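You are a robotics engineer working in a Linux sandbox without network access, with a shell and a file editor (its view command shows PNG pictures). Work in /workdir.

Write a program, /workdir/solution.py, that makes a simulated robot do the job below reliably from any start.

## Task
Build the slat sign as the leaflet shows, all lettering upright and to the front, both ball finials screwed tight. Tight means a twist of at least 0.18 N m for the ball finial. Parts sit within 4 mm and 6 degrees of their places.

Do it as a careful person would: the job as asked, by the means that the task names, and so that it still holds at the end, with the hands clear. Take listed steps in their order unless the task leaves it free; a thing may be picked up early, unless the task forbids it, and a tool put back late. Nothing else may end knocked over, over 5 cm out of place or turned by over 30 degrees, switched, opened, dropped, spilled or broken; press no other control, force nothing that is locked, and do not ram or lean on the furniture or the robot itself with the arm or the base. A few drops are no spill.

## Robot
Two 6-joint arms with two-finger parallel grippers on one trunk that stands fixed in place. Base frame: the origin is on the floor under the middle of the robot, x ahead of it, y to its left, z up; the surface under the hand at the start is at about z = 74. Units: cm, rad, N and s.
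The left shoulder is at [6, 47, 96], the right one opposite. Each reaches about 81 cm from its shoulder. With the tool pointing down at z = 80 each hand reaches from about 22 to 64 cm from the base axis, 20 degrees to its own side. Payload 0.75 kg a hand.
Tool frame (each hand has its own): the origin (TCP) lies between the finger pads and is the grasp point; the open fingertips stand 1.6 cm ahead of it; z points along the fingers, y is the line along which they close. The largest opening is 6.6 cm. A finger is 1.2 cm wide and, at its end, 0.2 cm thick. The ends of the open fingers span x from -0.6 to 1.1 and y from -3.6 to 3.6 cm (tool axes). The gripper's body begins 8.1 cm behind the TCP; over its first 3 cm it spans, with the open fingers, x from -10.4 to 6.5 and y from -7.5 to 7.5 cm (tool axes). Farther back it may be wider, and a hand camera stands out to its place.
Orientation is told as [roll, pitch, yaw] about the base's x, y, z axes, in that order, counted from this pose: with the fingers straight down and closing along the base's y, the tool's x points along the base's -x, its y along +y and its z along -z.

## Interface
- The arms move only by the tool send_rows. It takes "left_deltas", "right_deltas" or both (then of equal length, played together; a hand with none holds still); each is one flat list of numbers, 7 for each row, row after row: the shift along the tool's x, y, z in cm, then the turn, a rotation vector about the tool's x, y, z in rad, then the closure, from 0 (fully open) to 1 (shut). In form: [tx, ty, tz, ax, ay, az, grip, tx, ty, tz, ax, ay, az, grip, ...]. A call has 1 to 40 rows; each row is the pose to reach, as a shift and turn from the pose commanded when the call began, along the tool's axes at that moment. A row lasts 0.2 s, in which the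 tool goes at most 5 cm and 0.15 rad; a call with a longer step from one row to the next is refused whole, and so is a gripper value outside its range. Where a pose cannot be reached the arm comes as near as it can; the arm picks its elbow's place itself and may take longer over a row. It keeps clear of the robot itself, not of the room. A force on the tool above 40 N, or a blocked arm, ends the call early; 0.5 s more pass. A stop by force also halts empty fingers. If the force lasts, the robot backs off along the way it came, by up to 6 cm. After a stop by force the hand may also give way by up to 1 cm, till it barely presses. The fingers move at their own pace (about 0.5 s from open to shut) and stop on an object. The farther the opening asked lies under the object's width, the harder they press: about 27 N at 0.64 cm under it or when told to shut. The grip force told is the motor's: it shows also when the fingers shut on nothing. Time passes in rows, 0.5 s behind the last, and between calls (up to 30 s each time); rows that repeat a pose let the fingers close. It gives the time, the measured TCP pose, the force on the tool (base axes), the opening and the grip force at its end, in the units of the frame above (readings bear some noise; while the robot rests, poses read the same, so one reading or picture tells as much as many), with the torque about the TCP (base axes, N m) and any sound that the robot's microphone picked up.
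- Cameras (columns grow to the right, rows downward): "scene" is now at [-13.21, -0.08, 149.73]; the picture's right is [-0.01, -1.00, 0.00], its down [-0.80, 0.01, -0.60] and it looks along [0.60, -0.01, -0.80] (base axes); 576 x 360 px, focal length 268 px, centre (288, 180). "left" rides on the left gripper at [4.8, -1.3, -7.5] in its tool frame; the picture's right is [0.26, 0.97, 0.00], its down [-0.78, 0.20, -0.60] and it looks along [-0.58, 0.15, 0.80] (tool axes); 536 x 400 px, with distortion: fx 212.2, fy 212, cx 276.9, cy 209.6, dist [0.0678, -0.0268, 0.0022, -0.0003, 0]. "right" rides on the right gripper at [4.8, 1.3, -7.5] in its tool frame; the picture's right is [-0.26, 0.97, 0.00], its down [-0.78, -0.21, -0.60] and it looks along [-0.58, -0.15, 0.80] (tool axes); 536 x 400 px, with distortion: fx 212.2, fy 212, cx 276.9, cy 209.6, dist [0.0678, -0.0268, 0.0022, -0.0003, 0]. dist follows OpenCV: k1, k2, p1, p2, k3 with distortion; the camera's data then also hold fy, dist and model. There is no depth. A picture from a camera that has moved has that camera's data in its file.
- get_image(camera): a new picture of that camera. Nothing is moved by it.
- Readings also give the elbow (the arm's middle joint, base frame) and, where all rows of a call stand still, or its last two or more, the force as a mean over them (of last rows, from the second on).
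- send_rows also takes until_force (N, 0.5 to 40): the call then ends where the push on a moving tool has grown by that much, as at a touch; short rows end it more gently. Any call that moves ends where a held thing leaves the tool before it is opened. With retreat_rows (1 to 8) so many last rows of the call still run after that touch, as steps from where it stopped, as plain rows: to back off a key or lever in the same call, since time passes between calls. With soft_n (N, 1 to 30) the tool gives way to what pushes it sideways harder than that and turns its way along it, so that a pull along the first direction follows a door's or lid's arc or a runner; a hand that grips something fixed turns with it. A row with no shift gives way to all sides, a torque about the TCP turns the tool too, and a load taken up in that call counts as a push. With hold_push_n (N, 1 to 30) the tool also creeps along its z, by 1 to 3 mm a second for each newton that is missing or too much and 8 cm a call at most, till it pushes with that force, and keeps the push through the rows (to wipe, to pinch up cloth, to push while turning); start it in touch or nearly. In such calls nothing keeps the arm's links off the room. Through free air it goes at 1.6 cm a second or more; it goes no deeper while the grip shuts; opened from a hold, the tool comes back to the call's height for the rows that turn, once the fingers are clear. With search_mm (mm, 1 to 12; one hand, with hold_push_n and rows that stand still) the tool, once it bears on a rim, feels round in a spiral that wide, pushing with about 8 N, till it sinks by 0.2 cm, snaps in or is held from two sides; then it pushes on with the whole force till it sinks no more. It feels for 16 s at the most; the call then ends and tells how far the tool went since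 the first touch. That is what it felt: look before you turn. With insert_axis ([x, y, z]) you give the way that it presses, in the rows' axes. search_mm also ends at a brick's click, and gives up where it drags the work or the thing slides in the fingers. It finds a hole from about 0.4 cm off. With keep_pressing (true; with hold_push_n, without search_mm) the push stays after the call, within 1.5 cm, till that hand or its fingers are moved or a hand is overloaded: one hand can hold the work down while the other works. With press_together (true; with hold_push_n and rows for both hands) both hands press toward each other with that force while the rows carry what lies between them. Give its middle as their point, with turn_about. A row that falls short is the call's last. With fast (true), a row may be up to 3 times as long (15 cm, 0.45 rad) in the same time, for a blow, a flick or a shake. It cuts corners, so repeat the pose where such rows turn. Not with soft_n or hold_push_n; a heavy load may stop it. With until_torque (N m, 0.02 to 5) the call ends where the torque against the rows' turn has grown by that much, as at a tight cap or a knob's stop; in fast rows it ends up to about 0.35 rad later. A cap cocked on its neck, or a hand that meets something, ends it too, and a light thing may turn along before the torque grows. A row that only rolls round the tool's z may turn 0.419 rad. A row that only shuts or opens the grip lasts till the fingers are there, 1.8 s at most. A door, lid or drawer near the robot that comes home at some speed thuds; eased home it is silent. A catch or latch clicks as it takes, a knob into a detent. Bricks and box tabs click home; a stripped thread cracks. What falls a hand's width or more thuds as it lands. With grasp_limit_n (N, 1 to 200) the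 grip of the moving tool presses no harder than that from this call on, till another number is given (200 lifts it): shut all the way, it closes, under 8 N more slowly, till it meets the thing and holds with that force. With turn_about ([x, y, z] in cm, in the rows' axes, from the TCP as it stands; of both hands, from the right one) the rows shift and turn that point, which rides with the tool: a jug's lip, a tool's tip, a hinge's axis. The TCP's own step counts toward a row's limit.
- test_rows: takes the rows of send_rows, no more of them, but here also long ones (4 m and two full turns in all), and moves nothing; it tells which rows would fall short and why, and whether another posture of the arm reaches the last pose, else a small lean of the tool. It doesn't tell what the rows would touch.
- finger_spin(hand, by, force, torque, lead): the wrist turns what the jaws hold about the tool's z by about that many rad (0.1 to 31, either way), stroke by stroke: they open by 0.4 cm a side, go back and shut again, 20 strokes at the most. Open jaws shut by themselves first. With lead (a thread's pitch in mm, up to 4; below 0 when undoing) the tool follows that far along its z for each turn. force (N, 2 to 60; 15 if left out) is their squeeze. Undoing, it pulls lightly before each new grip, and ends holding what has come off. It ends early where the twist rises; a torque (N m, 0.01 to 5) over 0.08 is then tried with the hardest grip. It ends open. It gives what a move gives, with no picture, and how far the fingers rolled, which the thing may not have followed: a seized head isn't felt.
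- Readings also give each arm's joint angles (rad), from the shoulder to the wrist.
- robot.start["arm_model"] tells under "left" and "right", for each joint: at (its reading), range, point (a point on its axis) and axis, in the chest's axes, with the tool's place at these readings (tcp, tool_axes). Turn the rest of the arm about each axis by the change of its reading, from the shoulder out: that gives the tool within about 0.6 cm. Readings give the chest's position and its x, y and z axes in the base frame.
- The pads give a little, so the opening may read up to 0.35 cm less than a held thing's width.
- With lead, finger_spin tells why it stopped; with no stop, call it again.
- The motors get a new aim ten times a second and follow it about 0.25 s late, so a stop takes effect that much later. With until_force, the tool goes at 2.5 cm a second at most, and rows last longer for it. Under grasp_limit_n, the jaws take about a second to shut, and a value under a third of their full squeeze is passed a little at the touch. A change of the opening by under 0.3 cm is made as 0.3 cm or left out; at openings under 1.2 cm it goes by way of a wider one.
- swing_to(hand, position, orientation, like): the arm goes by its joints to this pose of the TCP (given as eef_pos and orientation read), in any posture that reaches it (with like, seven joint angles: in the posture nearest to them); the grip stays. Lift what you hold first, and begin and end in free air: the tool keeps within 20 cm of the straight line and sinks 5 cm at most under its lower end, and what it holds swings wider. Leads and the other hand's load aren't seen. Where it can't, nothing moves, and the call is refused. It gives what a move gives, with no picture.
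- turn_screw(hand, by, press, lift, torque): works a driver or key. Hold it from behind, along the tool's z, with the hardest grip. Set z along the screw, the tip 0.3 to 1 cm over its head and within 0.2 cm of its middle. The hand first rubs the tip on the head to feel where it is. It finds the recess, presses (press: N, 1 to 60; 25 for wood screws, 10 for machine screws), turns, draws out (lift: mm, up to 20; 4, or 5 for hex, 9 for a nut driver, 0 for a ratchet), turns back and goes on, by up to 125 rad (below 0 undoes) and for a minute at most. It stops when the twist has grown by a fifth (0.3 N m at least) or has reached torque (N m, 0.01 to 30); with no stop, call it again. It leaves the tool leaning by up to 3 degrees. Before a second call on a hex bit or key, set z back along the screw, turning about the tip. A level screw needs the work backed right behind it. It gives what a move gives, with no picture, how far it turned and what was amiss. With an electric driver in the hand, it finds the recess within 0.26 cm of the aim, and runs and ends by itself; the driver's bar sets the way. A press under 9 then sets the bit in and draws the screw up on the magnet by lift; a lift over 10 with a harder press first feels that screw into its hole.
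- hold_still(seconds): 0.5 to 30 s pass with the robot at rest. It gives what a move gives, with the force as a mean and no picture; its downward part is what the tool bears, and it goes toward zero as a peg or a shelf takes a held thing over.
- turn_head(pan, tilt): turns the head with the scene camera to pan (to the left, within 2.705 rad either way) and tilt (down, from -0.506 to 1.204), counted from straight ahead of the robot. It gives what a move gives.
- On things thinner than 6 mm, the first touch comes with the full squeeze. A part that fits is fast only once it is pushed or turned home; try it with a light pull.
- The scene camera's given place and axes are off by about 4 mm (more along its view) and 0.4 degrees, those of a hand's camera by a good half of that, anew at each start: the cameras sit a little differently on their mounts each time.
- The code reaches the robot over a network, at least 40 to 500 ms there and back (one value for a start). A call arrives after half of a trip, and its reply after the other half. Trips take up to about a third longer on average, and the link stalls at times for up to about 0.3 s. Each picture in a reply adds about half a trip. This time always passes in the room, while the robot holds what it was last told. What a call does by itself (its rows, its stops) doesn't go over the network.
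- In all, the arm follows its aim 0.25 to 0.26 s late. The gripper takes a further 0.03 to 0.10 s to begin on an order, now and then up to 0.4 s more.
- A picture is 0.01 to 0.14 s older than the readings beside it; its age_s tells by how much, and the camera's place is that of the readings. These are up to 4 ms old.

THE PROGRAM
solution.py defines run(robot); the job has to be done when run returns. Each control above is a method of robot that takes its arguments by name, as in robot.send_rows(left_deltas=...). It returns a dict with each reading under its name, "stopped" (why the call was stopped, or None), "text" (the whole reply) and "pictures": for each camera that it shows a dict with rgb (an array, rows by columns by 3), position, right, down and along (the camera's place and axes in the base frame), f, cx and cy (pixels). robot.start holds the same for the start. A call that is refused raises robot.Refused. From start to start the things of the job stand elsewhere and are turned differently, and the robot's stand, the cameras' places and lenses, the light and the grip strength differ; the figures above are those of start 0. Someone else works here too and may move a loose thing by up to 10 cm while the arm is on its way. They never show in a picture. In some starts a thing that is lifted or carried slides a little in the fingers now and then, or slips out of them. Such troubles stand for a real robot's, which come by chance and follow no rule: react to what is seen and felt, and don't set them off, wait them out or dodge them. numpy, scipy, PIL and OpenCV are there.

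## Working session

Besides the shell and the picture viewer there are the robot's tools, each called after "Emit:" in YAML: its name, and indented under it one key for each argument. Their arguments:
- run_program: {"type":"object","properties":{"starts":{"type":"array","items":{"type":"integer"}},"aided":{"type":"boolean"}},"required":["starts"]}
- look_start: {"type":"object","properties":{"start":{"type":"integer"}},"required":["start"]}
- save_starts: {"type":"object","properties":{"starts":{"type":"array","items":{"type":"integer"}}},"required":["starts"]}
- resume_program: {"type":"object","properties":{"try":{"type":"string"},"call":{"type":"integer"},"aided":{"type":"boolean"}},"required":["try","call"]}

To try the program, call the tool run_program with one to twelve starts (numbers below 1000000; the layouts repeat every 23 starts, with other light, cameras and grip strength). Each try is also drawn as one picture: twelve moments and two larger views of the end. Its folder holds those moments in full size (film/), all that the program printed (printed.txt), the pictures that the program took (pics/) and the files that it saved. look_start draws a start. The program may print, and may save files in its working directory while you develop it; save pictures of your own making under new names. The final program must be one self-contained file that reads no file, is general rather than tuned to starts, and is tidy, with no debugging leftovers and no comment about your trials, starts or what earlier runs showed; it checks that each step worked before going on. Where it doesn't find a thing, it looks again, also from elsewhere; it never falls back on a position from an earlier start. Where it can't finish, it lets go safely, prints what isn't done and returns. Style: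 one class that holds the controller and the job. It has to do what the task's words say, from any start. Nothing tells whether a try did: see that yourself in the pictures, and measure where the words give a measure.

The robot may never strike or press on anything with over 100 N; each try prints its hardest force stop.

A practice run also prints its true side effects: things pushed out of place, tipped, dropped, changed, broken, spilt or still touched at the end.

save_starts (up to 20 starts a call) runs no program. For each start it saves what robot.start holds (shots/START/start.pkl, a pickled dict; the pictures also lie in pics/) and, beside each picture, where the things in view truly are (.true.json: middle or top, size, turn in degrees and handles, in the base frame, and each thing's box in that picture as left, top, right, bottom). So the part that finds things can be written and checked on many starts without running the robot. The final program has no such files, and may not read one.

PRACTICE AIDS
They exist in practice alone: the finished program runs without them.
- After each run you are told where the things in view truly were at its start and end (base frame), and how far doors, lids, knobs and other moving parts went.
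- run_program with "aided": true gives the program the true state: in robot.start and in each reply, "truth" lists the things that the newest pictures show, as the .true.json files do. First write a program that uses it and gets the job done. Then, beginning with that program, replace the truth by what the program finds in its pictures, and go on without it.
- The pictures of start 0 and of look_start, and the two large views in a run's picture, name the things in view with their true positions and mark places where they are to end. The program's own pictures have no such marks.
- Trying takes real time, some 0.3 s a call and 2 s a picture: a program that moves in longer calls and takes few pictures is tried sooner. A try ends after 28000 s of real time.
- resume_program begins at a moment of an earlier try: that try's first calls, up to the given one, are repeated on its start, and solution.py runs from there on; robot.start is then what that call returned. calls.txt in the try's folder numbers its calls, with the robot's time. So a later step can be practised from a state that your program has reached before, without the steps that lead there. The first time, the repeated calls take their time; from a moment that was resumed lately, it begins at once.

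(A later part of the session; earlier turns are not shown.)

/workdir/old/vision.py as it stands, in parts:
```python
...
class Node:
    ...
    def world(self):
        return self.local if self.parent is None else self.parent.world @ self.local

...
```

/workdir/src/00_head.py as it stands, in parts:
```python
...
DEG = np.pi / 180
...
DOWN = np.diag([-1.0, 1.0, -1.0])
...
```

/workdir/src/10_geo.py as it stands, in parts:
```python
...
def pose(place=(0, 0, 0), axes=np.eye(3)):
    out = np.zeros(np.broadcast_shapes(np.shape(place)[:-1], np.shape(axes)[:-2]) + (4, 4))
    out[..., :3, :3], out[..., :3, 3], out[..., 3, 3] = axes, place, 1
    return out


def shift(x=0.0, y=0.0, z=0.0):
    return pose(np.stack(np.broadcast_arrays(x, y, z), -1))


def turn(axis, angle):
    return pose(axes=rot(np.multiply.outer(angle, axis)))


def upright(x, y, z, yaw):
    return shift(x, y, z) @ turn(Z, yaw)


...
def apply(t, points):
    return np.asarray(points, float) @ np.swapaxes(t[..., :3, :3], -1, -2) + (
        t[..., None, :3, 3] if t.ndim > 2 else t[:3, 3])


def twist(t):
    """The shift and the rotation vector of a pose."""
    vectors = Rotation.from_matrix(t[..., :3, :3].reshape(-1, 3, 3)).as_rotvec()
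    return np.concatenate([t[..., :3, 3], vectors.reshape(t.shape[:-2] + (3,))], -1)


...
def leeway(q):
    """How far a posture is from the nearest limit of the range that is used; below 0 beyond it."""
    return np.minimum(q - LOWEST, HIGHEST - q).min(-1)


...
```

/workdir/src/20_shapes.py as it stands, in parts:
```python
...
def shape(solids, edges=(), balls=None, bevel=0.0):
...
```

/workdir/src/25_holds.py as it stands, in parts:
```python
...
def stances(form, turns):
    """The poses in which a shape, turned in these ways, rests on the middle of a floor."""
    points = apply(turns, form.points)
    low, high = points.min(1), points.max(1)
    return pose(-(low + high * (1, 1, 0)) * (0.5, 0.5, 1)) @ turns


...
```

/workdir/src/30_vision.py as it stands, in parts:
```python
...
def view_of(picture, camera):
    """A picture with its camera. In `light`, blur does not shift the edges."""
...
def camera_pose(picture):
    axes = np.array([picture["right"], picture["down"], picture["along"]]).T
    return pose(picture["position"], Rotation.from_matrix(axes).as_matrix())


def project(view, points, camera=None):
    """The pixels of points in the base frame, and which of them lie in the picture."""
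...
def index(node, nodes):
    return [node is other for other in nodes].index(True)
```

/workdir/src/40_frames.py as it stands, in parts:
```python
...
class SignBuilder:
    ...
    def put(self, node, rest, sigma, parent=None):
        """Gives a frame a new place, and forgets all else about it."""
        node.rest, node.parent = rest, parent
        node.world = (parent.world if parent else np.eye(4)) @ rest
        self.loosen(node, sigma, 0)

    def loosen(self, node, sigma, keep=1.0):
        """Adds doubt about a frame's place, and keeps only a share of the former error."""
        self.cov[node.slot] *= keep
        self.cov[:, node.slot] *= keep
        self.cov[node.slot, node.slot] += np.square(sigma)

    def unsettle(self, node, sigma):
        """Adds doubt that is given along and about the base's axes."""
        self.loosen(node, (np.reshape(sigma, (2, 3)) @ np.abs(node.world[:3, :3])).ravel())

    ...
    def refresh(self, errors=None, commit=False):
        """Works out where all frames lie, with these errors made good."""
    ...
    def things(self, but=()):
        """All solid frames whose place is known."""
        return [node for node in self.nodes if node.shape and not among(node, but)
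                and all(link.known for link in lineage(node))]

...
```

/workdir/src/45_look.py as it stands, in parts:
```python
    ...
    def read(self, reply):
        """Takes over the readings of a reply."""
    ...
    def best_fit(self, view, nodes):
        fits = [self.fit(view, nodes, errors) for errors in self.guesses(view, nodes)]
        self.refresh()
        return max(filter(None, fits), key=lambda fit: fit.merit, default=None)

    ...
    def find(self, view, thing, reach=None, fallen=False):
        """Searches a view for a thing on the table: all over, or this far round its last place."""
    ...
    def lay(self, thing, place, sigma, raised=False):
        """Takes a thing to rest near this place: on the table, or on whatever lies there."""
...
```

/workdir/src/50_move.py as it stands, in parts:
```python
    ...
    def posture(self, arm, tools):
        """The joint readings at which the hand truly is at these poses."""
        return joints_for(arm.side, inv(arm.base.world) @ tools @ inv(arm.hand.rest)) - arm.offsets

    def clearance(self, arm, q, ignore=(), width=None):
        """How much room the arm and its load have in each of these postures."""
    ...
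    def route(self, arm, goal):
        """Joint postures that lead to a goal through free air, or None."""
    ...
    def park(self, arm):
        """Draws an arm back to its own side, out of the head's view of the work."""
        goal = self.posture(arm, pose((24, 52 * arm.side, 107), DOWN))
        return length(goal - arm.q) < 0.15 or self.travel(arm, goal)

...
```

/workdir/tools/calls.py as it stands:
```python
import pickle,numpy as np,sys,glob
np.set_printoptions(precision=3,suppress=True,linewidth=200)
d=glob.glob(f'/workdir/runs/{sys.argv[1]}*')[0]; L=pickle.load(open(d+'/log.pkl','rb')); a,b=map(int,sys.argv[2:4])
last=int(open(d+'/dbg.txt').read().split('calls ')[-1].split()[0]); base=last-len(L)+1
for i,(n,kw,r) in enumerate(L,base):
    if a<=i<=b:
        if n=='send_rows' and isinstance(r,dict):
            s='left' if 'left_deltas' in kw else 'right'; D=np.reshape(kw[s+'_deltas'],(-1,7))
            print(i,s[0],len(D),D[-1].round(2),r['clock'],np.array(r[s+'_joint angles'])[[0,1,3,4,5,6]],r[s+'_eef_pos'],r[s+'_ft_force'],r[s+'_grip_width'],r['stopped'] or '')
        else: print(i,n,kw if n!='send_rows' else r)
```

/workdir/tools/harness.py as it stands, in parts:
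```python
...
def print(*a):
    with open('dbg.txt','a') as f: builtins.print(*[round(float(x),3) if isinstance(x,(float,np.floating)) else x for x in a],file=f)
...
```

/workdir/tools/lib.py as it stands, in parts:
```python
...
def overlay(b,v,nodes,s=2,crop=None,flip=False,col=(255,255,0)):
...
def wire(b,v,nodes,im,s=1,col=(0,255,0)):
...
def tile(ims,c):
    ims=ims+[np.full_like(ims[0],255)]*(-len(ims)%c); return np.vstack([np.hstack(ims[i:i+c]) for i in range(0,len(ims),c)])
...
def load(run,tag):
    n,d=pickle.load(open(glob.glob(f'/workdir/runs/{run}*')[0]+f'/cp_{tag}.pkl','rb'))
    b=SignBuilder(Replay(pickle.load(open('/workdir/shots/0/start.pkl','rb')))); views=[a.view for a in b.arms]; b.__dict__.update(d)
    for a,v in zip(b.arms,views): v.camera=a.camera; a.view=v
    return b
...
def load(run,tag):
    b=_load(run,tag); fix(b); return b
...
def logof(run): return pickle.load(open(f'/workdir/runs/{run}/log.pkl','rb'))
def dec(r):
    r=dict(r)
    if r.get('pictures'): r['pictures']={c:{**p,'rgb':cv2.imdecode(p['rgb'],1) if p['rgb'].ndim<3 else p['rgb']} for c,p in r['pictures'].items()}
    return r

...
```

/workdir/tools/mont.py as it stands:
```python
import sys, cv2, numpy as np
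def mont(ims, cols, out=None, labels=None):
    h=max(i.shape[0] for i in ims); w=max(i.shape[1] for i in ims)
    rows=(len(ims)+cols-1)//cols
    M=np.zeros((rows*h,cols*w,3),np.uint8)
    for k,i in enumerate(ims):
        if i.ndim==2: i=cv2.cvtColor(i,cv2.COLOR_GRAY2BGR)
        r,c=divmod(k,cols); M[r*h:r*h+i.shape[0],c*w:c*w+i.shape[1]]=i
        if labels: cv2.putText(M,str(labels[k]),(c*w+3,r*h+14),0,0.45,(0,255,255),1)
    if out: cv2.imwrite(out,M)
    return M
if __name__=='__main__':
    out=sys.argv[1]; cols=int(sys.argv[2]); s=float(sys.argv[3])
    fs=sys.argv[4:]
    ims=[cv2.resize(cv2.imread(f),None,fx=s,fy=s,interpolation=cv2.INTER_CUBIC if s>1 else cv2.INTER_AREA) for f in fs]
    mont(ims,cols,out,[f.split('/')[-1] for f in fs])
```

```bash
cd /workdir && grep -a -n "out of reach" runs/048_start*/dbg.txt | cut -c1-230 | head -30; python tools/calls.py 048_start106 738 750 | cut -c1-190; cat tools/harness.py | head -70
```

```text
runs/048_start106/dbg.txt:104:# 287 send_rows right hand out of reach, approached as far as the arm can: row 19 (row 19: the arm would meet the other arm; short by 1.9 cm and 0.052 rad)
runs/048_start106/dbg.txt:443:# 1210 send_rows right hand out of reach, approached as far as the arm can: row 1 (row 1: joint 2 at its end (1 is at the shoulder); short by 0.9 cm and 0.017 rad)
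runs/048_start106/dbg.txt:456:# 1228 send_rows right hand out of reach, approached as far as the arm can: row 1 (row 1: joint 2 at its end (1 is at the shoulder); short by 2.3 cm and 0.07 rad)
runs/048_start106/dbg.txt:483:# 1317 TROUBLE a move is out of reach
runs/048_start106/dbg.txt:512:# 1399 TROUBLE a move is out of reach
runs/048_start97/dbg.txt:533:# 1230 send_rows left hand out of reach, approached as far as the arm can: row 18 (row 18: the arm would meet the other arm; short by 0.5 cm and 0.017 rad)
738 hold_still {'seconds': 0.5}
739 get_image {'camera': 'right'}
740 r 10 [-0.26 -0.08  2.14  0.    0.    0.    0.61] 1656.6 [0.529 0.604 1.634 0.059 0.948 2.058] [44.01, -23.65, 78.8] [0.7, 0.4, -1.7] 2.6 
741 r 8 [-0.19 -0.04  0.3   0.    0.    0.    0.61] 1658.9 [0.525 0.604 1.644 0.061 0.939 2.053] [43.92, -23.84, 78.57] [-0.7, 0.1, 0.8] 2.6 
742 r 8 [-0.12  0.02  0.14  0.    0.    0.    0.61] 1661.3 [0.522 0.604 1.646 0.063 0.935 2.049] [44.05, -23.95, 78.55] [-0.5, 0.5, 0.0] 2.6 
743 r 8 [-0.09 -0.04  0.06  0.    0.    0.    0.61] 1663.7 [0.52  0.604 1.651 0.063 0.93  2.046] [43.97, -24.12, 78.42] [-0.3, -0.1, -0.7] 2.6 
744 r 9 [-0.04  0.02  0.09  0.    0.    0.    0.61] 1666.4 [0.52  0.604 1.651 0.063 0.93  2.047] [43.96, -24.1, 78.41] [-1.2, -1.1, 0.7] 2.6 
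745 r 9 [-0.06 -0.01  0.03  0.    0.    0.    0.61] 1669.0 [0.518 0.604 1.653 0.063 0.927 2.046] [43.97, -24.16, 78.35] [-0.4, 0.2, 0.7] 2.6 
746 r 9 [-0.03  0.05 -0.01  0.    0.    0.    0.61] 1671.6 [0.52  0.607 1.649 0.063 0.929 2.046] [43.99, -24.07, 78.27] [1.8, 0.6, -0.9] 2.6 
747 r 9 [-0.04 -0.02  0.05  0.    0.    0.    0.61] 1674.2 [0.518 0.607 1.651 0.063 0.927 2.044] [44.05, -24.18, 78.29] [1.2, 1.0, -0.9] 2.6 
748 r 9 [0.09 0.38 1.59 0.   0.   0.   0.61] 1676.8 [0.522 0.653 1.639 0.065 0.892 2.04 ] [44.23, -23.85, 76.51] [2.3, 2.8, -1.6] 2.6 
749 r 8 [-0.12 -0.09  0.21  0.    0.    0.    0.61] 1679.2 [0.517 0.654 1.646 0.065 0.885 2.039] [44.15, -24.13, 76.27] [1.7, 1.2, -0.9] 2.6 
750 r 2 [0. 0. 0. 0. 0. 0. 1.] 1680.6 [0.517 0.654 1.646 0.065 0.89  2.039] [44.05, -24.18, 76.27] [1.7, 0.6, -1.3] 0.0 
import pickle, time, traceback, os, glob
np.set_printoptions(precision=2, suppress=True, linewidth=200)
import builtins
def print(*a):
    with open('dbg.txt','a') as f: builtins.print(*[round(float(x),3) if isinstance(x,(float,np.floating)) else x for x in a],file=f)
class Recorder:
    def __init__(s, robot):
        s.robot=robot; s.start=robot.start; s.Refused=robot.Refused; s.log=[('start',{},robot.start)]; s.truth={}; s.base=0
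    def __getattr__(s, name):
        f=getattr(s.robot,name)
        def call(**kw):
            try: r=f(**kw)
            except s.Refused as e:
                s.log.append((name,kw,'REFUSED '+str(e))); print('#',s.n(),name,'REFUSED',e); raise
            c=dict(r)
            if r.get('pictures'): c['pictures']={k:{**p,'rgb':cv2.imencode('.png',np.asarray(p['rgb']))[1]} for k,p in r['pictures'].items()}
            s.log.append((name,kw,c))
            if r.get('truth'): s.truth=r['truth']
            if r.get('stopped'): print('#',s.n(),name,'STOPPED',r['stopped'])
            extra=[l for l in r.get('text','').split('\n') if l and 'allow a turn' not in l and not l.startswith(('clock','left_','right_','chest','head pan','taken','stops so far','stopped in'))]
            if extra: print('#',s.n(),name,' | '.join(extra)[:400])
            return r
        return call
    def n(s): return s.base+len(s.log)-1
def state(b):
    d={k:v for k,v in b.__dict__.items() if k not in('robot','view','reply') and not callable(v)}
    for a in b.arms: a.view.light=a.view.rgb=a.view.image=a.view.oriented=a.view.tints=None
    return d
def save(b,tag):
    pickle.dump((b.robot.n(),state(b)),open(f'cp_{tag}.pkl','wb')); print('== checkpoint',tag,'call',b.robot.n(),'cpu',round(time.process_time()))
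def load(robot,run,tag):
    n,d=pickle.load(open(f'/workdir/runs/{run}/cp_{tag}.pkl','rb'))
    b=SignBuilder(SimpleNamespace(start=pickle.load(open('/workdir/shots/0/start.pkl','rb'))))
    views=[a.view for a in b.arms]; fresh=b.nodes; b.__dict__.update(d); b.robot=robot; robot.base=n
    for a,v in zip(b.arms,views):
        if a.view is None: a.view=v; v.camera=a.camera
    for old,new in zip(b.nodes,fresh):
        if old.name=="other kits": old.shape=surroundings_shape(b.slat_rack.world[1,3]+11); continue
        old.shape=new.shape; old.probes=new.probes; old.colour=old.colour or new.colour
        for k,v in new.__dict__.items():
            if k in('holds','stances') or not hasattr(old,k): setattr(old,k,v)
    b.racks=[b.post_rack,b.slat_rack,b.spacer_rack,b.star_rack]
    if 'part' not in d: b.part=b.foot
    for a in b.arms: a.hold=getattr(a,'hold',None)
    return b
def trace_views(b):
    """Saves an overlay of each hand picture after the fit."""
    inner=b.observe
    def observe(view,nodes,search=True,**kw):
        out=inner(view,nodes,search,**kw); s=2
        im=cv2.resize(view.rgb[:,:,::-1].astype(np.uint8),None,fx=s,fy=s,interpolation=cv2.INTER_CUBIC)
        nodes=[n for n in nodes if len(n.shape.edges) and among(n,b.things())]
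        m=marks_of(view,nodes,b.blockers()) if nodes else None
        if m is not None and len(m.owner):
            for p,o in zip(trace(view,m)[0],m.owner): cv2.circle(im,tuple((((p+.5)*s-.5)*16).astype(int)),6,(255,255,0) if among(nodes[o],out) else (255,0,255),-1,cv2.LINE_AA,4)
        cv2.imwrite(f'v{b.robot.n():04d}.jpg',im,[cv2.IMWRITE_JPEG_QUALITY,88])
        return out
    b.observe=observe
def run(robot):
    r=robot if getattr(robot,'replay',False) is True else Recorder(robot); t0=time.process_time()
    try: main(r)
    except Exception: print(traceback.format_exc()[-1200:]); builtins.print(traceback.format_exc()[-200:])
    finally:
        print('calls',r.n(),'cpu',round(time.process_time()-t0))
        if r is not robot: pickle.dump(r.log,open('log.pkl','wb'))
def tru(robot,name,k=0):
    t=[t for t in robot.truth if t['name']==name] if robot.truth else []
    return (t[k]['centre'],t[k].get('yaw')) if len(t)>k else None
def xyt(T): return np.r_[T[:3,3],yaw_of(T)/DEG]
def upto(b,n):
```

```bash
cd /workdir && python tools/calls.py 048_start106 262 290 | grep -v "hold_still\|get_image" | cut -c1-170; python tools/calls.py 048_start106 287 287 | cut -c150-500
```

```text
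262 l 6 [1.02 0.05 1.12 0.   0.   0.   1.  ] 596.5 [ 0.997  0.59   1.405  0.756  0.565 -1.025] [33.06, -8.35, 91.26] [0.5, -0.2, 3.3] 2.35 
263 l 5 [ 1.94 -0.68  1.03  0.02  0.05 -0.01  1.  ] 598.4 [ 0.995  0.59   1.403  0.754  0.572 -1.023] [33.08, -8.25, 91.24] [1.4, -2.6, 11.5] 2.35 
264 l 5 [-1.57  0.34 -0.99 -0.01 -0.03  0.    1.  ] 600.2 [ 0.993  0.59   1.403  0.754  0.574 -1.021] [33.08, -8.23, 91.24] [1.5, -1.3, 5.2] 2.35 
267 l 2 [0.   0.   0.   0.   0.   0.   0.18] 604.2 [ 0.995  0.59   1.405  0.756  0.572 -1.021] [33.09, -8.25, 91.24] [0.5, -1.6, -0.5] 5.45 
268 l 9 [-1.22  0.17 -5.37  0.    0.    0.    0.18] 606.8 [ 0.962  0.468  1.478  0.698  0.654 -0.976] [32.85, -5.11, 94.66] [-0.5, 0.5, -0.7] 5.45 
269 r 31 [ 13.91 -12.38 -40.08   0.74  -0.16  -0.09   0.  ] 616.4 [-0.298 -0.576  2.054  0.023  1.686 -0.29 ] [23.44, -51.85, 107.23] [-1.4, -0.2, -2.6] 6.6 
270 r 30 [-11.34  36.68   1.87  -0.3    0.57   1.     0.  ] 623.6 [0.546 0.19  1.445 0.62  1.534 1.553] [35.12, -15.76, 106.07] [-5.2, -3.6, -1.7] 6.6 
271 r 2 [0. 0. 0. 0. 0. 0. 0.] 624.9 [0.546 0.192 1.443 0.62  1.534 1.553] [35.14, -15.74, 106.09] [-5.0, -2.7, -1.5] 6.6 
274 r 2 [0.   0.   0.   0.   0.   0.   0.61] 632.5 [0.548 0.194 1.44  0.623 1.532 1.562] [35.21, -15.58, 106.19] [-2.0, -2.2, -1.1] 2.6 
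275 r 35 [-24.33  12.72   5.52   0.16  -0.38  -2.69   0.61] 640.4 [ 0.29   0.656  1.306  0.543  1.136 -1.529] [53.75, -23.05, 87.11] [-6.8, -1.5, 0.6] 2.6 
278 r 5 [-0.14  0.24  6.84 -0.   -0.    0.    0.61] 644.4 [ 0.346  0.771  1.302  0.579  1.005 -1.55 ] [53.73, -20.0, 81.41] [-3.6, -1.6, 0.9] 2.6 
281 r 10 [-0.76  0.01  2.35  0.    0.    0.    0.61] 649.4 [ 0.384  0.829  1.269  0.581  0.972 -1.531] [53.44, -18.02, 79.19] [-4.2, -1.5, 0.5] 2.6 
282 r 9 [1.33 0.17 2.14 0.   0.   0.   0.61] 651.9 [ 0.384  0.864  1.279  0.607  0.925 -1.571] [53.5, -17.96, 77.2] [-0.4, 0.6, 1.6] 2.6 
283 r 2 [0. 0. 0. 0. 0. 0. 1.] 653.4 [ 0.384  0.864  1.279  0.607  0.927 -1.566] [53.45, -17.97, 77.19] [-2.5, -0.1, 2.3] 0.7 
284 r 8 [-1.87 -0.49 -3.11  0.    0.    0.    1.  ] 655.8 [ 0.384  0.836  1.246  0.571  1.005 -1.51 ] [53.4, -18.04, 79.38] [2.1, 1.1, -2.2] 0.7 
287 r 23 [-30.4   21.9  -10.58  -0.05  -0.05  -0.03   1.  ] 663.1 [ 0.866  0.431  1.026  0.347  1.206 -0.665] [38.02, 0.38, 107.57] [3.9, 2.1, 5.2] 0.7 
290 l 2 [0. 0. 0. 0. 0. 0. 0.] 667.0 [ 0.974  0.468  1.477  0.703  0.654 -0.991] [32.2, -5.51, 94.76] [-1.6, -0.7, -1.0] 6.6 
.7 
```

```bash
cd /workdir && cl() { sed -e 's/array(//g; s/[(),]//g; s/  */ /g; s/\[ /[/g' | cut -c1-${1:-200}; }; grep -a -n "^foot\|^set\|TROUBLE\|sought\|NOT SEEN\|^plan cross" runs/048_start111/dbg.txt | cl; grep -a "^haul\|^    \[" runs/048_start111/dbg.txt | cl 150 | tail -12; grep -a -h "^foot" runs/04[68]_start*/dbg.txt
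```

```text
3:plan cross rail right [0. 0. 0.45 0. 3.14 0. ] -3.561
8:set cross rail [28. -34. 74. 90.] [27.85 -34.12 74. 88.72]
14:set finial [34. -24. 74. -90.] [34.09 -23.92 74. -90.59]
21:set finial [28. 26. 74. 60.] [27.76 26.24 74. 59.77]
68:foot [24.64 -2.46 74. -83.73]
364:plan cross rail right [0. 0. 0.45 0. 3.14 0. ] 0.345
366:# 911 NOT SEEN cross rail 4.5 0 [0.01] [114]
367:# 911 TROUBLE the cross rail is not where it was
372:# 916 sought cross rail [21.76 -36.78 74. -0. -0. 1.49] None
373:# 916 TROUBLE no hand can take the cross rail to its place
375:# 921 sought cross rail [21.78 -36.79 74. -0. -0. 1.49] None
376:# 921 TROUBLE no hand can take the cross rail to its place
378:# 926 sought cross rail [21.79 -36.8 74. -0. -0. 1.49] None
379:# 926 TROUBLE no hand can take the cross rail to its place
381:# 931 sought cross rail [21.78 -36.8 74. -0. -0. 1.49] None
382:# 931 TROUBLE no hand can take the cross rail to its place
384:# 936 sought cross rail [21.79 -36.8 74. -0. -0. 1.49] None
385:# 936 TROUBLE no hand can take the cross rail to its place
haul 1 right [-5.6 -1.5 0. ] [-6.21 -2.47 0. ] 17.464 [27. -11.27 74. -77.29]
 [27.38 -11.43 74. -77.72] [8.66 -0.28 3.22] [11.5 5.8 7.3]
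haul 1 right [0. 3. 0.] [1.18 2.89 0. ] 17.782 [27.75 -8.75 74. -72.34]
 [27.98 -9. 74. -74.87] [8.53 0.25 3.27] [-2.1 -15.1 10.1]
haul 1 right [-0.75 2.8 0. ] [0.54 2.36 0. ] 20.0 [28.02 -6.8 74. -71.46]
 [28.06 -7.09 74. -73.24] [8.53 0.31 3.28] [-1.2 -14.7 12.9]
haul 1 right [-1.3 2.25 0. ] [-0.48 1.72 0. ] 20.0 [27.57 -5.38 74. -73.14]
 [27.72 -5.71 74. -73.37] [8.53 -0.02 3.31] [-1.0 -19.1 15.3]
haul 1 right [-3.75 1.3 0. ] [-3.63 1.09 0. ] 20.0 [25.52 -4.32 74. -82.81]
 [25.53 -4.68 74. -81.75] [8.53 -0.16 3.27] [9.2 0.5 4.4]
haul 1 right [-2.6 3. -0. ] [-1.42 2.33 0. ] 20.0 [24.61 -2.3 74. -85.02]
 [24.64 -2.46 74. -83.73] [8.51 -0.27 3.28] [3.5 -18.7 18.0]
foot [ 32.38  -0.08  74.   -91.1 ]
foot [ 31.74   0.11  74.   -90.58]
foot [ 33.25   0.02  74.   -87.48]
foot [ 29.12  -1.16  74.   -86.07]
foot [ 33.97   1.75  74.   -88.3 ]
foot [ 28.12  -0.08  74.   -87.43]
foot [ 33.48   0.51  74.   -94.33]
foot [ 32.01  -0.93  74.   -91.66]
foot [ 31.3    1.06  74.   -88.07]
foot [ 31.58  -2.19  74.   -90.92]
foot [ 29.98  -0.28  74.   -96.99]
foot [ 28.85  -1.19  74.   -86.9 ]
foot [ 27.98   0.81  74.   -92.33]
foot [ 32.67   0.11  74.   -86.85]
foot [ 29.98  -2.1   74.   -90.67]
foot [ 24.64  -2.46  74.   -83.73]
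foot [ 30.09  -0.65  74.   -90.53]
foot [ 28.74  -1.67  74.   -86.92]
foot [ 28.75  -1.5   74.   -84.56]
foot [ 31.35  -0.22  74.   -93.97]
foot [ 31.86  -0.84  74.   -96.5 ]
foot [ 26.59  -2.1   74.   -87.84]
```

View /workdir/runs/048_start111/film.png

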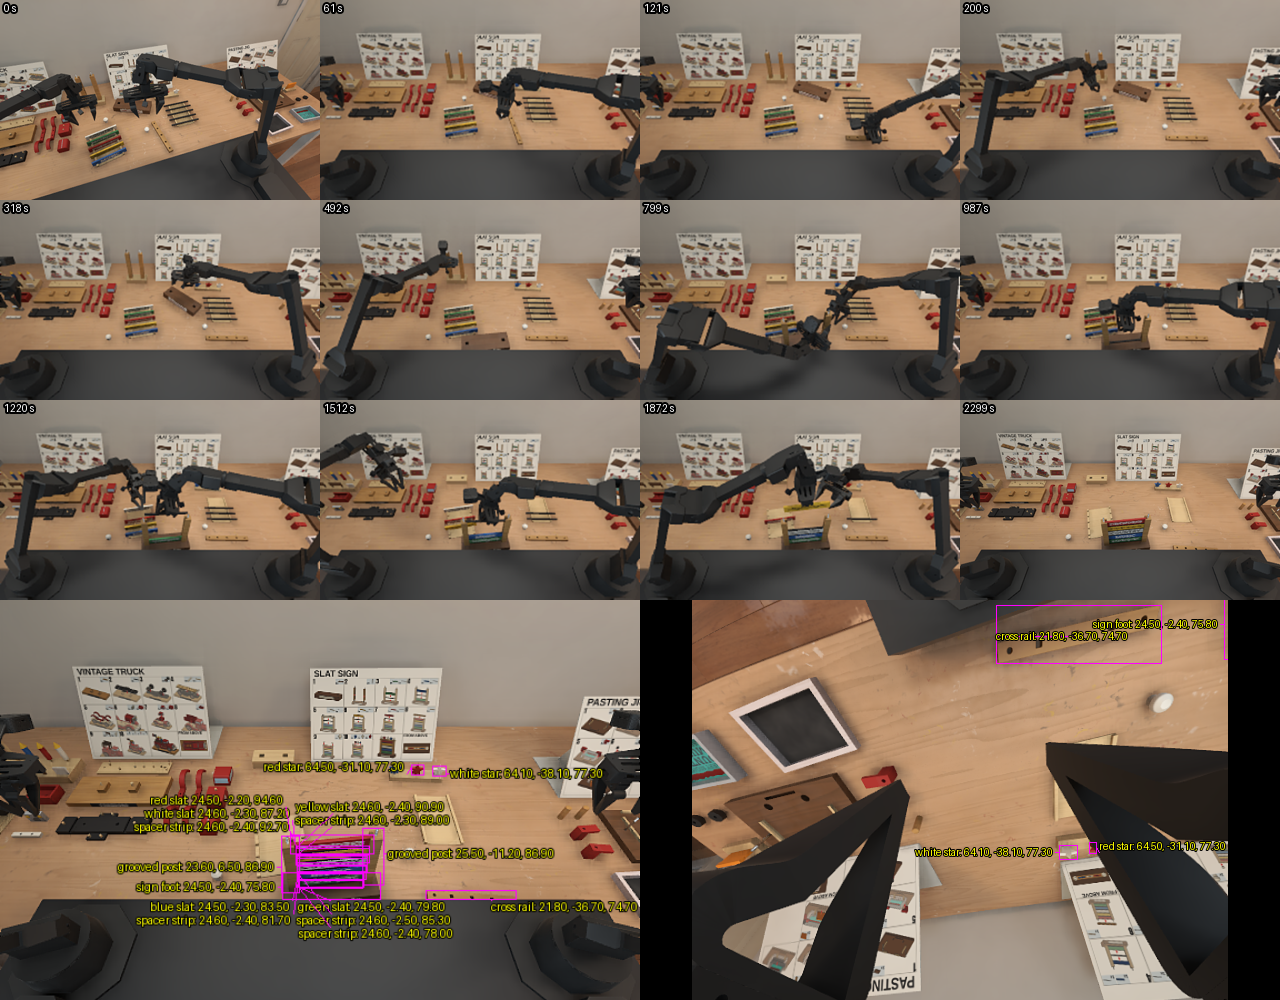

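```bash
cd /workdir
cat tools/lib.py; cat tmp/ed.py | head -20; cat tools/res.sh
```

```text
import sys,pickle,json,glob,time,os; sys.path.insert(0,'/workdir/tools')
from mont import mont
exec(compile(''.join(open(f).read() for f in sorted(glob.glob('/workdir/src/*.py'))),'solution','exec'))
np.set_printoptions(precision=2,suppress=True,linewidth=200)
def survey(s):
    return pickle.load(open(glob.glob(f'/workdir/runs/00[89]_start{s}')[0]+'/log.pkl','rb'))
def truthpose(t): return upright(t['centre'][0],t['centre'][1],t['foot_top_z'][0],t['yaw']*DEG)
class Replay:
    Refused=KeyError
    def n(s): return 0
    def __init__(s,start): s.start=start; s.pic=None
    def get_image(s,camera): return {'pictures':{camera:s.pic}}
def overlay(b,v,nodes,s=2,crop=None,flip=False,col=(255,255,0)):
    im=cv2.resize(v.rgb[:,:,::-1].astype(np.uint8),None,fx=s,fy=s,interpolation=cv2.INTER_CUBIC)
    nodes=[n for n in nodes if len(n.shape.edges) and all(l.known for l in lineage(n))]
    m=marks_of(v,nodes,b.blockers())
    if len(m.owner):
        for p in trace(v,m)[0]: cv2.circle(im,tuple((((p+.5)*s-.5)*16).astype(int)),6,col,-1,cv2.LINE_AA,4)
    if crop is not None:
        x0,y0,x1,y1=[int(c*s) for c in crop]; im=im[max(y0,0):y1,max(x0,0):x1]
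    return im[::-1,::-1].copy() if flip else im
def wire(b,v,nodes,im,s=1,col=(0,255,0)):
    for n in nodes:
        P=n.shape.points
        for k in range(0,len(P)-7,8):
            B=apply(n.world,P[k:k+8])
            for i,j in [(0,1),(0,2),(0,4),(1,3),(1,5),(2,3),(2,6),(3,7),(4,5),(4,6),(5,7),(6,7)]:
                px,ok=project(v,np.linspace(B[i],B[j],30))
                for a,c,o in zip(px,px[1:],ok&np.roll(ok,-1)):
                    if o: cv2.line(im,tuple((((a+.5)*s-.5)*16).astype(int)),tuple((((c+.5)*s-.5)*16).astype(int)),col,1,cv2.LINE_AA,4)
    return im
def from_survey(s):
    L=survey(s); st=dict(L[0]['last']); s0=pickle.load(open('/workdir/shots/0/start.pkl','rb'))
    R=Replay(s0); b=SignBuilder(R); b.read(L[0]['last']); R.pic=L[0]['pic']
    return b,b.picture(),L[0]['reply']['truth']

def topview(b,title='',sc=3.0,extra=()):
    im=np.full((int(72*sc),int(104*sc),3),255,np.uint8)
    P=lambda p:np.c_[(50-p[:,1])*sc,(84-p[:,0])*sc].astype(np.int32)
    for sd in(1,-1): cv2.circle(im,tuple(P(np.array([[6,47*sd]]))[0]),int(55*sc),(220,220,220))
    cv2.line(im,*map(tuple,P(np.array([[18.5,60],[18.5,-60]]))),(0,0,0))
    for n in b.things(but=[b.table,b.nodes[index(b.table,b.nodes)+1],b.surroundings,*b.left.body,*b.right.body]):
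        col={'foot':(0,60,140),'cross rail':(0,160,220),'finial':(255,0,255)}.get(n.name,(120,120,120))
        cv2.polylines(im,[cv2.convexHull(P(apply(n.world,n.shape.points)))],True,col,1,cv2.LINE_AA)
    cv2.line(im,*map(tuple,P(apply(b.foot.world,[[-7,-4.3,0],[7,-4.3,0]]))),(0,0,255),2)
    for T in extra: cv2.polylines(im,[cv2.convexHull(P(apply(T,b.foot.shape.points)))],True,(0,180,0),1,cv2.LINE_AA); cv2.line(im,*map(tuple,P(apply(T,[[-7,-4.3,0],[7,-4.3,0]]))),(0,100,0),1)
    cv2.putText(im,str(title),(2,12),0,.45,(0,0,0)); return im
def layout(k):
    K=pickle.load(open('/workdir/tmp/layouts.pkl','rb'))[k]
    b=SignBuilder(Replay(pickle.load(open('/workdir/shots/0/start.pkl','rb'))))
    for name,T in K.items():
        n=b.finials[int(name[1])] if name in('f0','f1') else getattr(b,name,None)
        if n is not None and T is not None and np.ndim(T)==2 and T[2,3]>1: b.lay(n,T,.5)
    for a in b.arms: a.q=b.posture(a,pose((24,52*a.side,107),DOWN))
    b.surroundings.shape=surroundings_shape(b.slat_rack.world[1,3]+11); b.refresh(); return b,K["s"]
def tile(ims,c):
    ims=ims+[np.full_like(ims[0],255)]*(-len(ims)%c); return np.vstack([np.hstack(ims[i:i+c]) for i in range(0,len(ims),c)])
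def xyt(T): return np.r_[T[:3,3],yaw_of(T)/DEG]
def load(run,tag):
    n,d=pickle.load(open(glob.glob(f'/workdir/runs/{run}*')[0]+f'/cp_{tag}.pkl','rb'))
    b=SignBuilder(Replay(pickle.load(open('/workdir/shots/0/start.pkl','rb')))); views=[a.view for a in b.arms]; b.__dict__.update(d)
    for a,v in zip(b.arms,views): v.camera=a.camera; a.view=v
    return b
import zlib
_B=[None]
def snaps(run): return {s['call']:s for s in pickle.load(open(f'/workdir/snaps/{run}.pkl','rb')) if s['pic']}
def restore(s):
    if _B[0] is None: _B[0]=SignBuilder(Replay(pickle.load(open('/workdir/shots/0/start.pkl','rb'))))
    b=_B[0]; N=b.nodes; g=lambda i:None if i is None else N[i]
    for n,(name,rest,p,known,col) in zip(N,s['state']): n.name,n.rest,n.parent,n.known,n.colour=name,rest.copy(),g(p),known,col
    k=6*len(s['state']); b.cov=np.frombuffer(zlib.decompress(s['cov'])).reshape(k,k).copy()
    for a,(q,o,w,h,lens) in zip(b.arms,s['arms']): a.q,a.offsets,a.width,a.held,a.lens=q.copy(),o.copy(),w,g(h),lens
    for k,v in s['lists'].items(): setattr(b,k,[N[i] for i in v])
    b.refresh(); p,=s['pic'].values()
    return b,view_of({**p,'rgb':cv2.imdecode(p['rgb'],1)},N[s['cam']]),[N[i] for i in s['nodes']]
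_load=load
def load(run,tag):
    b=_load(run,tag); fix(b); return b
def fix(b):
    f=SignBuilder(Replay(pickle.load(open('/workdir/shots/0/start.pkl','rb'))))
    for old,new in zip(b.nodes,f.nodes):
        if old.name!='other kits': old.shape=new.shape
        for k,v in new.__dict__.items():
            if k in('holds','probes','stances') or not hasattr(old,k): setattr(old,k,v)
    b.racks=[b.post_rack,b.slat_rack,b.spacer_rack,b.star_rack]
    for a in b.arms: a.hold=getattr(a,'hold',None)
def logof(run): return pickle.load(open(f'/workdir/runs/{run}/log.pkl','rb'))
def dec(r):
    r=dict(r)
    if r.get('pictures'): r['pictures']={c:{**p,'rgb':cv2.imdecode(p['rgb'],1) if p['rgb'].ndim<3 else p['rgb']} for c,p in r['pictures'].items()}
    return r

def save(*a): pass
import sys,glob
def sub(a,b):
    fs=[f for f in glob.glob('/workdir/src/*.py') if a in open(f).read()]
    assert len(fs)==1 and open(fs[0]).read().count(a)==1,(a,fs)
    s=open(fs[0]).read(); open(fs[0],'w').write(s.replace(a,b))
sub('''    def doubt(self, node, seen_from=None):
        """The standard errors of a frame along and about its own axes."""
        rows = np.linalg.solve(screws(node.world), self.motion(node) - self.motion(seen_from))
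        return np.sqrt(np.abs(np.diag(rows @ self.cov @ rows.T)))

''','')
sub("self.doubt(part, joint.supports[0])","doubt(self, part, joint.supports[0])")
sub("""            print("The sign is built.")
        except (RuntimeError, self.robot.Refused) as error:
""","""            print("The sign is built.")
        except Exception as error:
            print(traceback.format_exc()) #D
""")
sub("""            except (RuntimeError, self.robot.Refused) as error:
                print(f"On leaving""","""            except Exception as error:
#!/bin/bash
# res.sh RUN TAG "python statements"  -> builds solution.py that resumes from that checkpoint
cd /workdir; d=$(basename $(ls -d runs/$1* | head -1))
printf "def main(robot):\n    b=load(robot,'$d','$2'); trace_views(b)\n    $3\n" > tmp/xr.py
python tools/build.py tmp/xr.py >/dev/null; echo $d $(grep "checkpoint $2 " runs/$d/dbg.txt runs/$d/printed.txt -h)
```

```bash
cd /workdir && cat > tools/edit.py <<'E'
import sys,glob
def sub(a,b):
    fs=[f for f in glob.glob('/workdir/src/*.py') if a in open(f).read()]
    assert len(fs)==1 and open(fs[0]).read().count(a)==1,(a,fs)
    s=open(fs[0]).read(); open(fs[0],'w').write(s.replace(a,b))
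E
cat > tmp/r1.py <<'E'
import sys; sys.path.insert(0,'/workdir/tools')
from lib import *
b=load('048_start106','trouble268'); a=b.left
print('clear',b.clearance(a,a.q), leeway(a.q), a.q)
for n in b.things(but=a.body):
    c=b.clearance(a,a.q,ignore=[m for m in b.things() if m is not n])
    if c<3: print(n.name,c)
goal=b.posture(a,pose((24,52,107),DOWN))
t=time.time(); print([b.route(a,goal) is not None for _ in range(3)],time.time()-t)
T=a.hand.world
for up,back in [(0,1),(0,2),(0,5),(2,0),(5,0),(5,5),(12,5),(0,12)]:
    q=b.posture(a,shift(z=up)@T@shift(z=-back)); print(up,back,leeway(q).round(2),b.clearance(a,np.linspace(a.q,q,8)))
print(twist(a.hand.world),[twist(p.world) for p in b.posts])
E
python tmp/r1.py; grep -n "def gaps" -A16 src/30_vision.py
```

```text
clear [1.39] 0.4356013046001924 [ 0.96  0.47  1.48  0.7   0.66 -0.98]
post [1.39]
post [1.42]
[False, False, False] 0.5044326782226562
0 1 0.45 [1.39 1.3  1.2  1.1  1.01 0.91 0.81 0.71]
0 2 0.46 [1.39 1.2  1.01 0.82 0.62 0.43 0.23 0.17]
0 5 0.5 [ 1.39  0.92  0.45  0.33  0.5   0.01 -0.49 -0.03]
2 0 0.48 [1.39 1.4  1.4  1.41 1.41 1.41 1.4  1.39]
5 0 0.55 [1.39 1.43 1.43 1.44 1.44 1.43 1.43 1.53]
5 5 0.62 [1.39 1.01 1.24 1.16 1.33 2.56 3.77 3.79]
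12 5 0.82 [1.39 1.28 1.56 2.73 3.58 3.79 3.79 3.79]
0 12 0.62 [1.39 0.32 0.24 0.35 1.61 2.82 3.79 3.79]
[32.99 -5.27 94.37  1.73  1.83 -0.69] [array([32.07,  9.06, 77.63, -0.  ,  0.  , -1.5 ]), array([33.1 , -8.69, 77.6 , -0.  , -0.  ,  1.63])]
219:def gaps(points, nodes):
220-    """About how far each point is from the nearest solid of these nodes; below 0 inside."""
221-    flat = points.reshape(-1, 3).astype(np.float32)
222-    out = np.full(len(flat), FAR, np.float32)
223-    for node in nodes:
224-        form, back = node.shape, inv(node.world).astype(np.float32)
225-        near = length(flat - apply(node.world, form.middle).astype(np.float32)) < form.radius + FAR
226-        if near.any():
227-            planes = form.planes.astype(np.float32) @ back
228-            heights = planes[:, :3] @ flat[near].T + planes[:, 3:]
229-            solids = np.split(heights, np.cumsum(form.counts[:-1]))
230-            out[near] = np.minimum(out[near], np.min([s.max(0) for s in solids], 0))
231-    return out.reshape(points.shape[:-1])
232-
233-
234-def lineage(node):
235-    return [node] + lineage(node.parent) if node else []
```

```bash
cd /workdir && for d in runs/04[5-8]_start*; do grep -a "NOT SEEN\|sought" $d/dbg.txt 2>/dev/null | grep -a -A1 "NOT SEEN" | sed -e 's/array(//g; s/[(),]//g; s/  */ /g' | cut -c1-90 | head -4 | sed "s#^#$(basename $d) #" ; done | grep -v -- "--" | head -50; grep -a -h "TROUBLE" runs/04[68]_start*/dbg.txt | sed 's/^# [0-9]* TROUBLE//' | sort | uniq -c | sort -rn
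```

```text
045_start18 # 24 NOT SEEN cross rail 4.5 0 [0.04] [111]
045_start18 # 30 sought cross rail [41.18 -2.96 74. 0. -0. -1.61] None
045_start22 # 24 NOT SEEN cross rail 4.5 3 [0.1] [109]
045_start22 # 30 sought cross rail [33.08 0.12 74. -0. 0. 1.49] None
045_start7 # 1122 NOT SEEN finial 4.5 0 [0.01] [27]
045_start7 # 1126 sought finial [ 50.44 -18.08 74. -0. -0. -3.14] None
045_start9 # 24 NOT SEEN cross rail 4.5 4 [0.31] [123]
045_start9 # 30 sought cross rail [ 45.57 -11.03 74. -0. -0. 1.62] None
046_start16 # 1726 NOT SEEN red star 11 2 [0.71 0.72 0.71] [10 19 13]
046_start16 # 1733 sought red star [ 63.66 -35.16 75.79 0. -0. -1.59] star rack
046_start16 # 1737 NOT SEEN red star 11 0 [0.71 0.73 0.71] [10 20 13]
046_start16 # 1744 sought red star [ 63.63 -35.11 75.79 0. -0. -1.59] star rack
046_start72 # 1301 NOT SEEN red star 11 1 [0.75 0.69 0.63] [12 21 17]
046_start72 # 1308 sought red star [ 55.72 -27.17 75.79 0. -0. -0.98] star rack
046_start72 # 1312 NOT SEEN red star 11 0 [0.78 0.71 0.67] [11 21 15]
046_start72 # 1318 sought red star [ 56.11 -27.75 76.78 -0.34 0.17 2.14] None
046_start73 # 32 NOT SEEN cross rail 4.5 10 [0.34] [122]
046_start73 # 37 sought cross rail [33.85 24.48 74. -0. 0. -1.36] None
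048_start106 # 762 NOT SEEN spacer 11 0 [0.2] [21]
048_start106 # 769 sought spacer [ 57.77 -20.97 75.25 0.03 -0.04 -1.54] None
048_start106 # 954 NOT SEEN spacer 11 10 [0.44] [23]
048_start106 # 961 sought spacer [ 47.01 -21.4 75.18 0.09 -0.08 -1.52] None
048_start111 # 911 NOT SEEN cross rail 4.5 0 [0.01] [114]
048_start111 # 916 sought cross rail [ 21.76 -36.78 74. -0. -0. 1.49] None
048_start98 # 32 NOT SEEN cross rail 4.5 11 [0.29] [103]
048_start98 # 38 sought cross rail [ 37.6 -23.07 74. -0. 0. -0.25] None
      8  the finial and its place do not show
      6  the red star is not where it was
      5  no hand can take the finial to its place
      5  no hand can take the cross rail to its place
      5  no hand can take the blue star to its place
      4  no hand can take the green slat to its place
      3  the cross rail is not where it was
      2  the spacer is not where it was
      2  the green slat slipped out
      2  the fingers missed the spacer
      2  a part lay askew in the hand
      2  a move is out of reach
      1  there is no way to place the red star
      1  the red slat slipped out
      1  the post is not in its place
      1  the fingers missed the post
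      1  the fingers missed the finial
      1  the blue star slipped out
      1  a finial is not tight
```

```bash
cd /workdir && ls runs/048_start94/v13* | tr '\n' ' '; python - <<'E'
import sys; sys.path.insert(0,'/workdir/tools')
from lib import *
for t in ('trouble1304','trouble1311'):
    b=load('048_start94',t); f=b.part; print(np.degrees(np.arccos(f.world[2,2])),apply(f.world,[0,0,2]))
L=logof('048_start94')
ims=[]
for i in range(1296,1326):
    if L[i][0]=='get_image':
        p,=dec(L[i][2])['pictures'].values(); v=view_of(p,SimpleNamespace(world=camera_pose(p)))
        px,ok=project(v,np.array([[23.5,2.3,75.4]])); x,y=px[0].astype(int)
        im=cv2.copyMakeBorder(p['rgb'][:,:,::-1],60,60,60,60,0)[y+15:y+105,x+15:x+105]
        if im.shape[:2]==(90,90): ims.append(cv2.resize(im,None,fx=4,fy=4,interpolation=cv2.INTER_CUBIC))
cv2.imwrite('tmp/m.png',tile(ims,4))
E
```

```text
runs/048_start94/v1304.jpg runs/048_start94/v1311.jpg runs/048_start94/v1318.jpg runs/048_start94/v1325.jpg runs/048_start94/v1332.jpg 73.00987665939377 [23.16  2.5  74.67]
73.3046384014562 [23.4   2.47 73.66]
```

View /workdir/tmp/m.png

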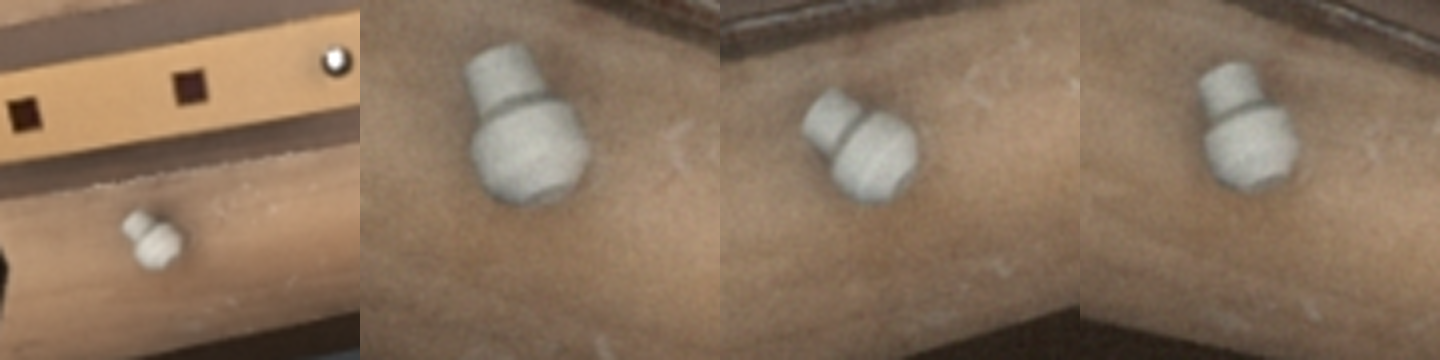

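```bash
cd /workdir && cat > tmp/ed.py <<'E'
import sys; sys.path.insert(0,'/workdir/tools')
from edit import sub
sub('''        self.loosen(node, (np.reshape(sigma, (2, 3)) @ np.abs(node.world[:3, :3])).ravel())
''','''        spread = np.kron(np.eye(2), node.world[:3, :3].T) * sigma
        self.cov[np.ix_(node.slot, node.slot)] += spread @ spread.T
''')
E
python tmp/ed.py; cat > tmp/r2.py <<'E'
import sys; sys.path.insert(0,'/workdir/tools')
from lib import *
L=logof('048_start94'); ims=[]
for c in (1304,1311,1318):
    for tilt in (73,81,90,98):
        b=load('048_start94',f'trouble{c}'); f=b.part
        p,=dec(L[c][2])['pictures'].values(); name,=L[c][2]['pictures']; arm=getattr(b,name); v=view_of(p,arm.camera)
        f.stances=stances(f.shape,turn(X,[tilt*DEG]))
        b.put(f,upright(23,2,74,0),0)
        ok=b.find(v,f,6,True) if 0 else None
        best=None
        for yaw in np.arange(0,360,30)*DEG:
            cov=b.cov.copy(); b.cov=0*cov; b.lay(f,upright(23.3,2.3,74,yaw)@f.stances[0],1.5); b.unsettle(f,[0,0,0.1,0,0,0.2])
            fit=b.best_fit(v,[f])
            if fit and (best is None or fit.merit>best[0]): b.refresh(fit.errors); best=(fit.merit,fit.shares,f.world.copy())
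            b.cov=cov
        b.put(f,best[2],0); b.refresh(); print(c,tilt,best[0].round(2),best[1],apply(f.world,[0,0,2]))
        x,y=project(v,apply(f.world,[[0,0,1.6]]))[0][0]
        ims.append(cv2.resize(overlay(b,v,[f],6,(x-28,y-28,x+28,y+28)),(330,330)))
cv2.imwrite('tmp/m.png',tile(ims,4))
E
python tmp/r2.py
```

```text
1304 73 0.47 [0.54] [23.45  2.52 75.36]
1304 81 0.46 [0.53] [23.28  2.71 75.34]
1304 90 0.47 [0.54] [23.4   2.45 75.3 ]
1304 98 0.46 [0.53] [23.47  2.42 75.35]
1311 73 0.51 [0.54] [23.29  2.66 75.37]
1311 81 0.47 [0.5] [23.32  2.64 75.37]
1311 90 0.5 [0.53] [23.54  2.51 75.27]
1311 98 0.45 [0.48] [23.6   2.53 75.34]
1318 73 0.44 [0.49] [23.54  2.36 75.36]
1318 81 0.46 [0.5] [23.54  2.38 75.34]
1318 90 0.53 [0.58] [23.64  2.45 75.29]
1318 98 0.49 [0.53] [23.65  2.52 75.35]
```

View /workdir/tmp/m.png

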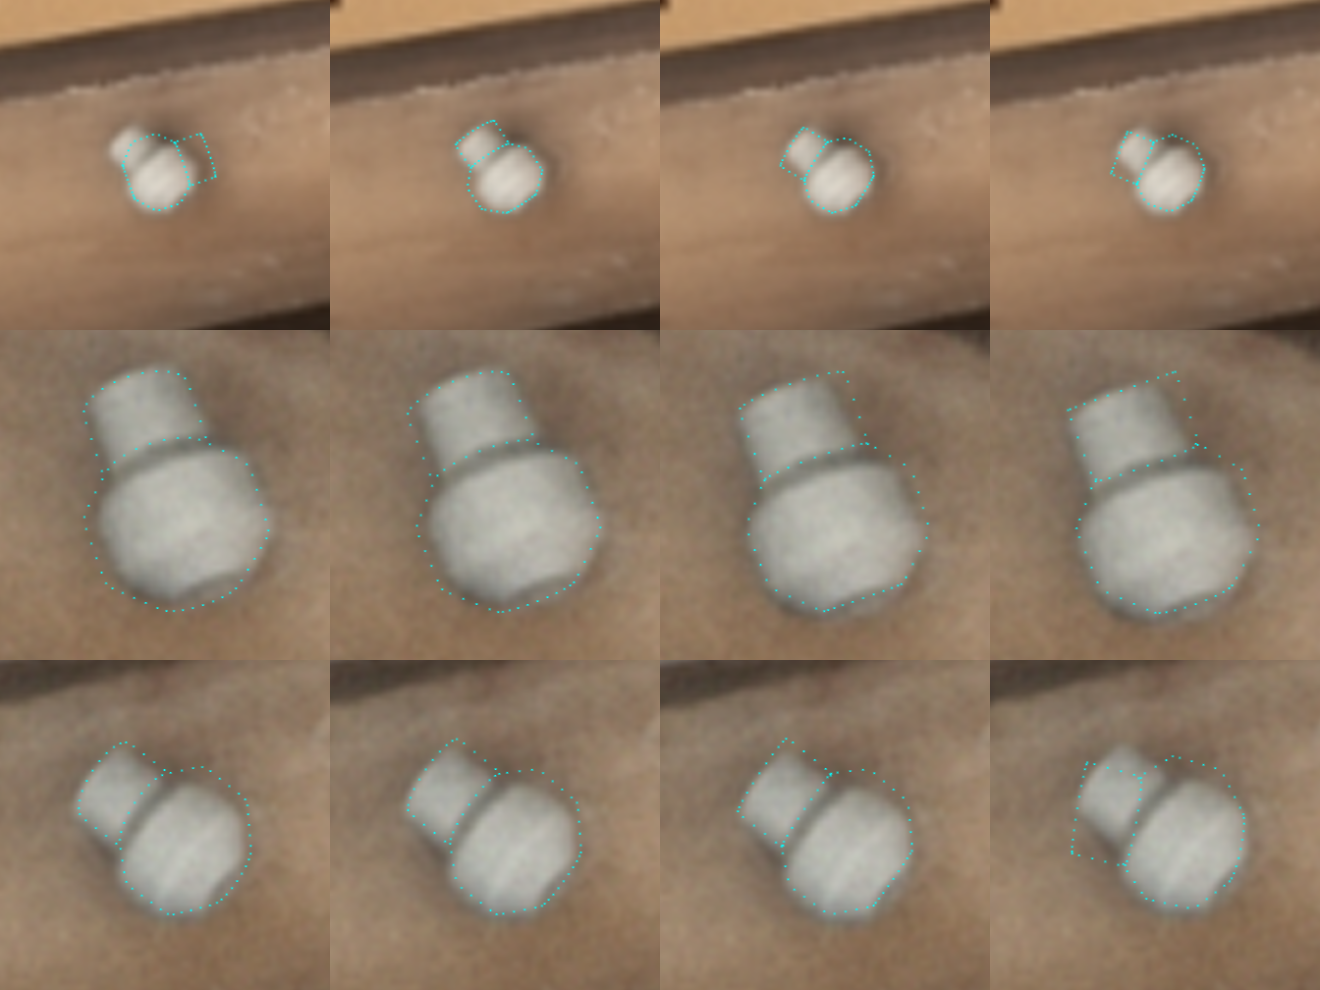

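```bash
cd /workdir && cat > tmp/r3.py <<'E'
import sys; sys.path.insert(0,'/workdir/tools')
from lib import *
L=logof('048_start111'); ims=[]
for c in (916,921,926,931):
    b=load('048_start111',f'trouble{c}')
    p,=dec(L[c][2])['pictures'].values(); name,=L[c][2]['pictures']; arm=getattr(b,name); v=view_of(p,arm.camera)
    im=overlay(b,v,[b.rail],1.5); ims.append(wire(b,v,[b.nodes[index(b.table,b.nodes)+1]],im,1.5))
cv2.imwrite('tmp/m.png',tile(ims,2))
E
python tmp/r3.py
```

```text
(no output)
```

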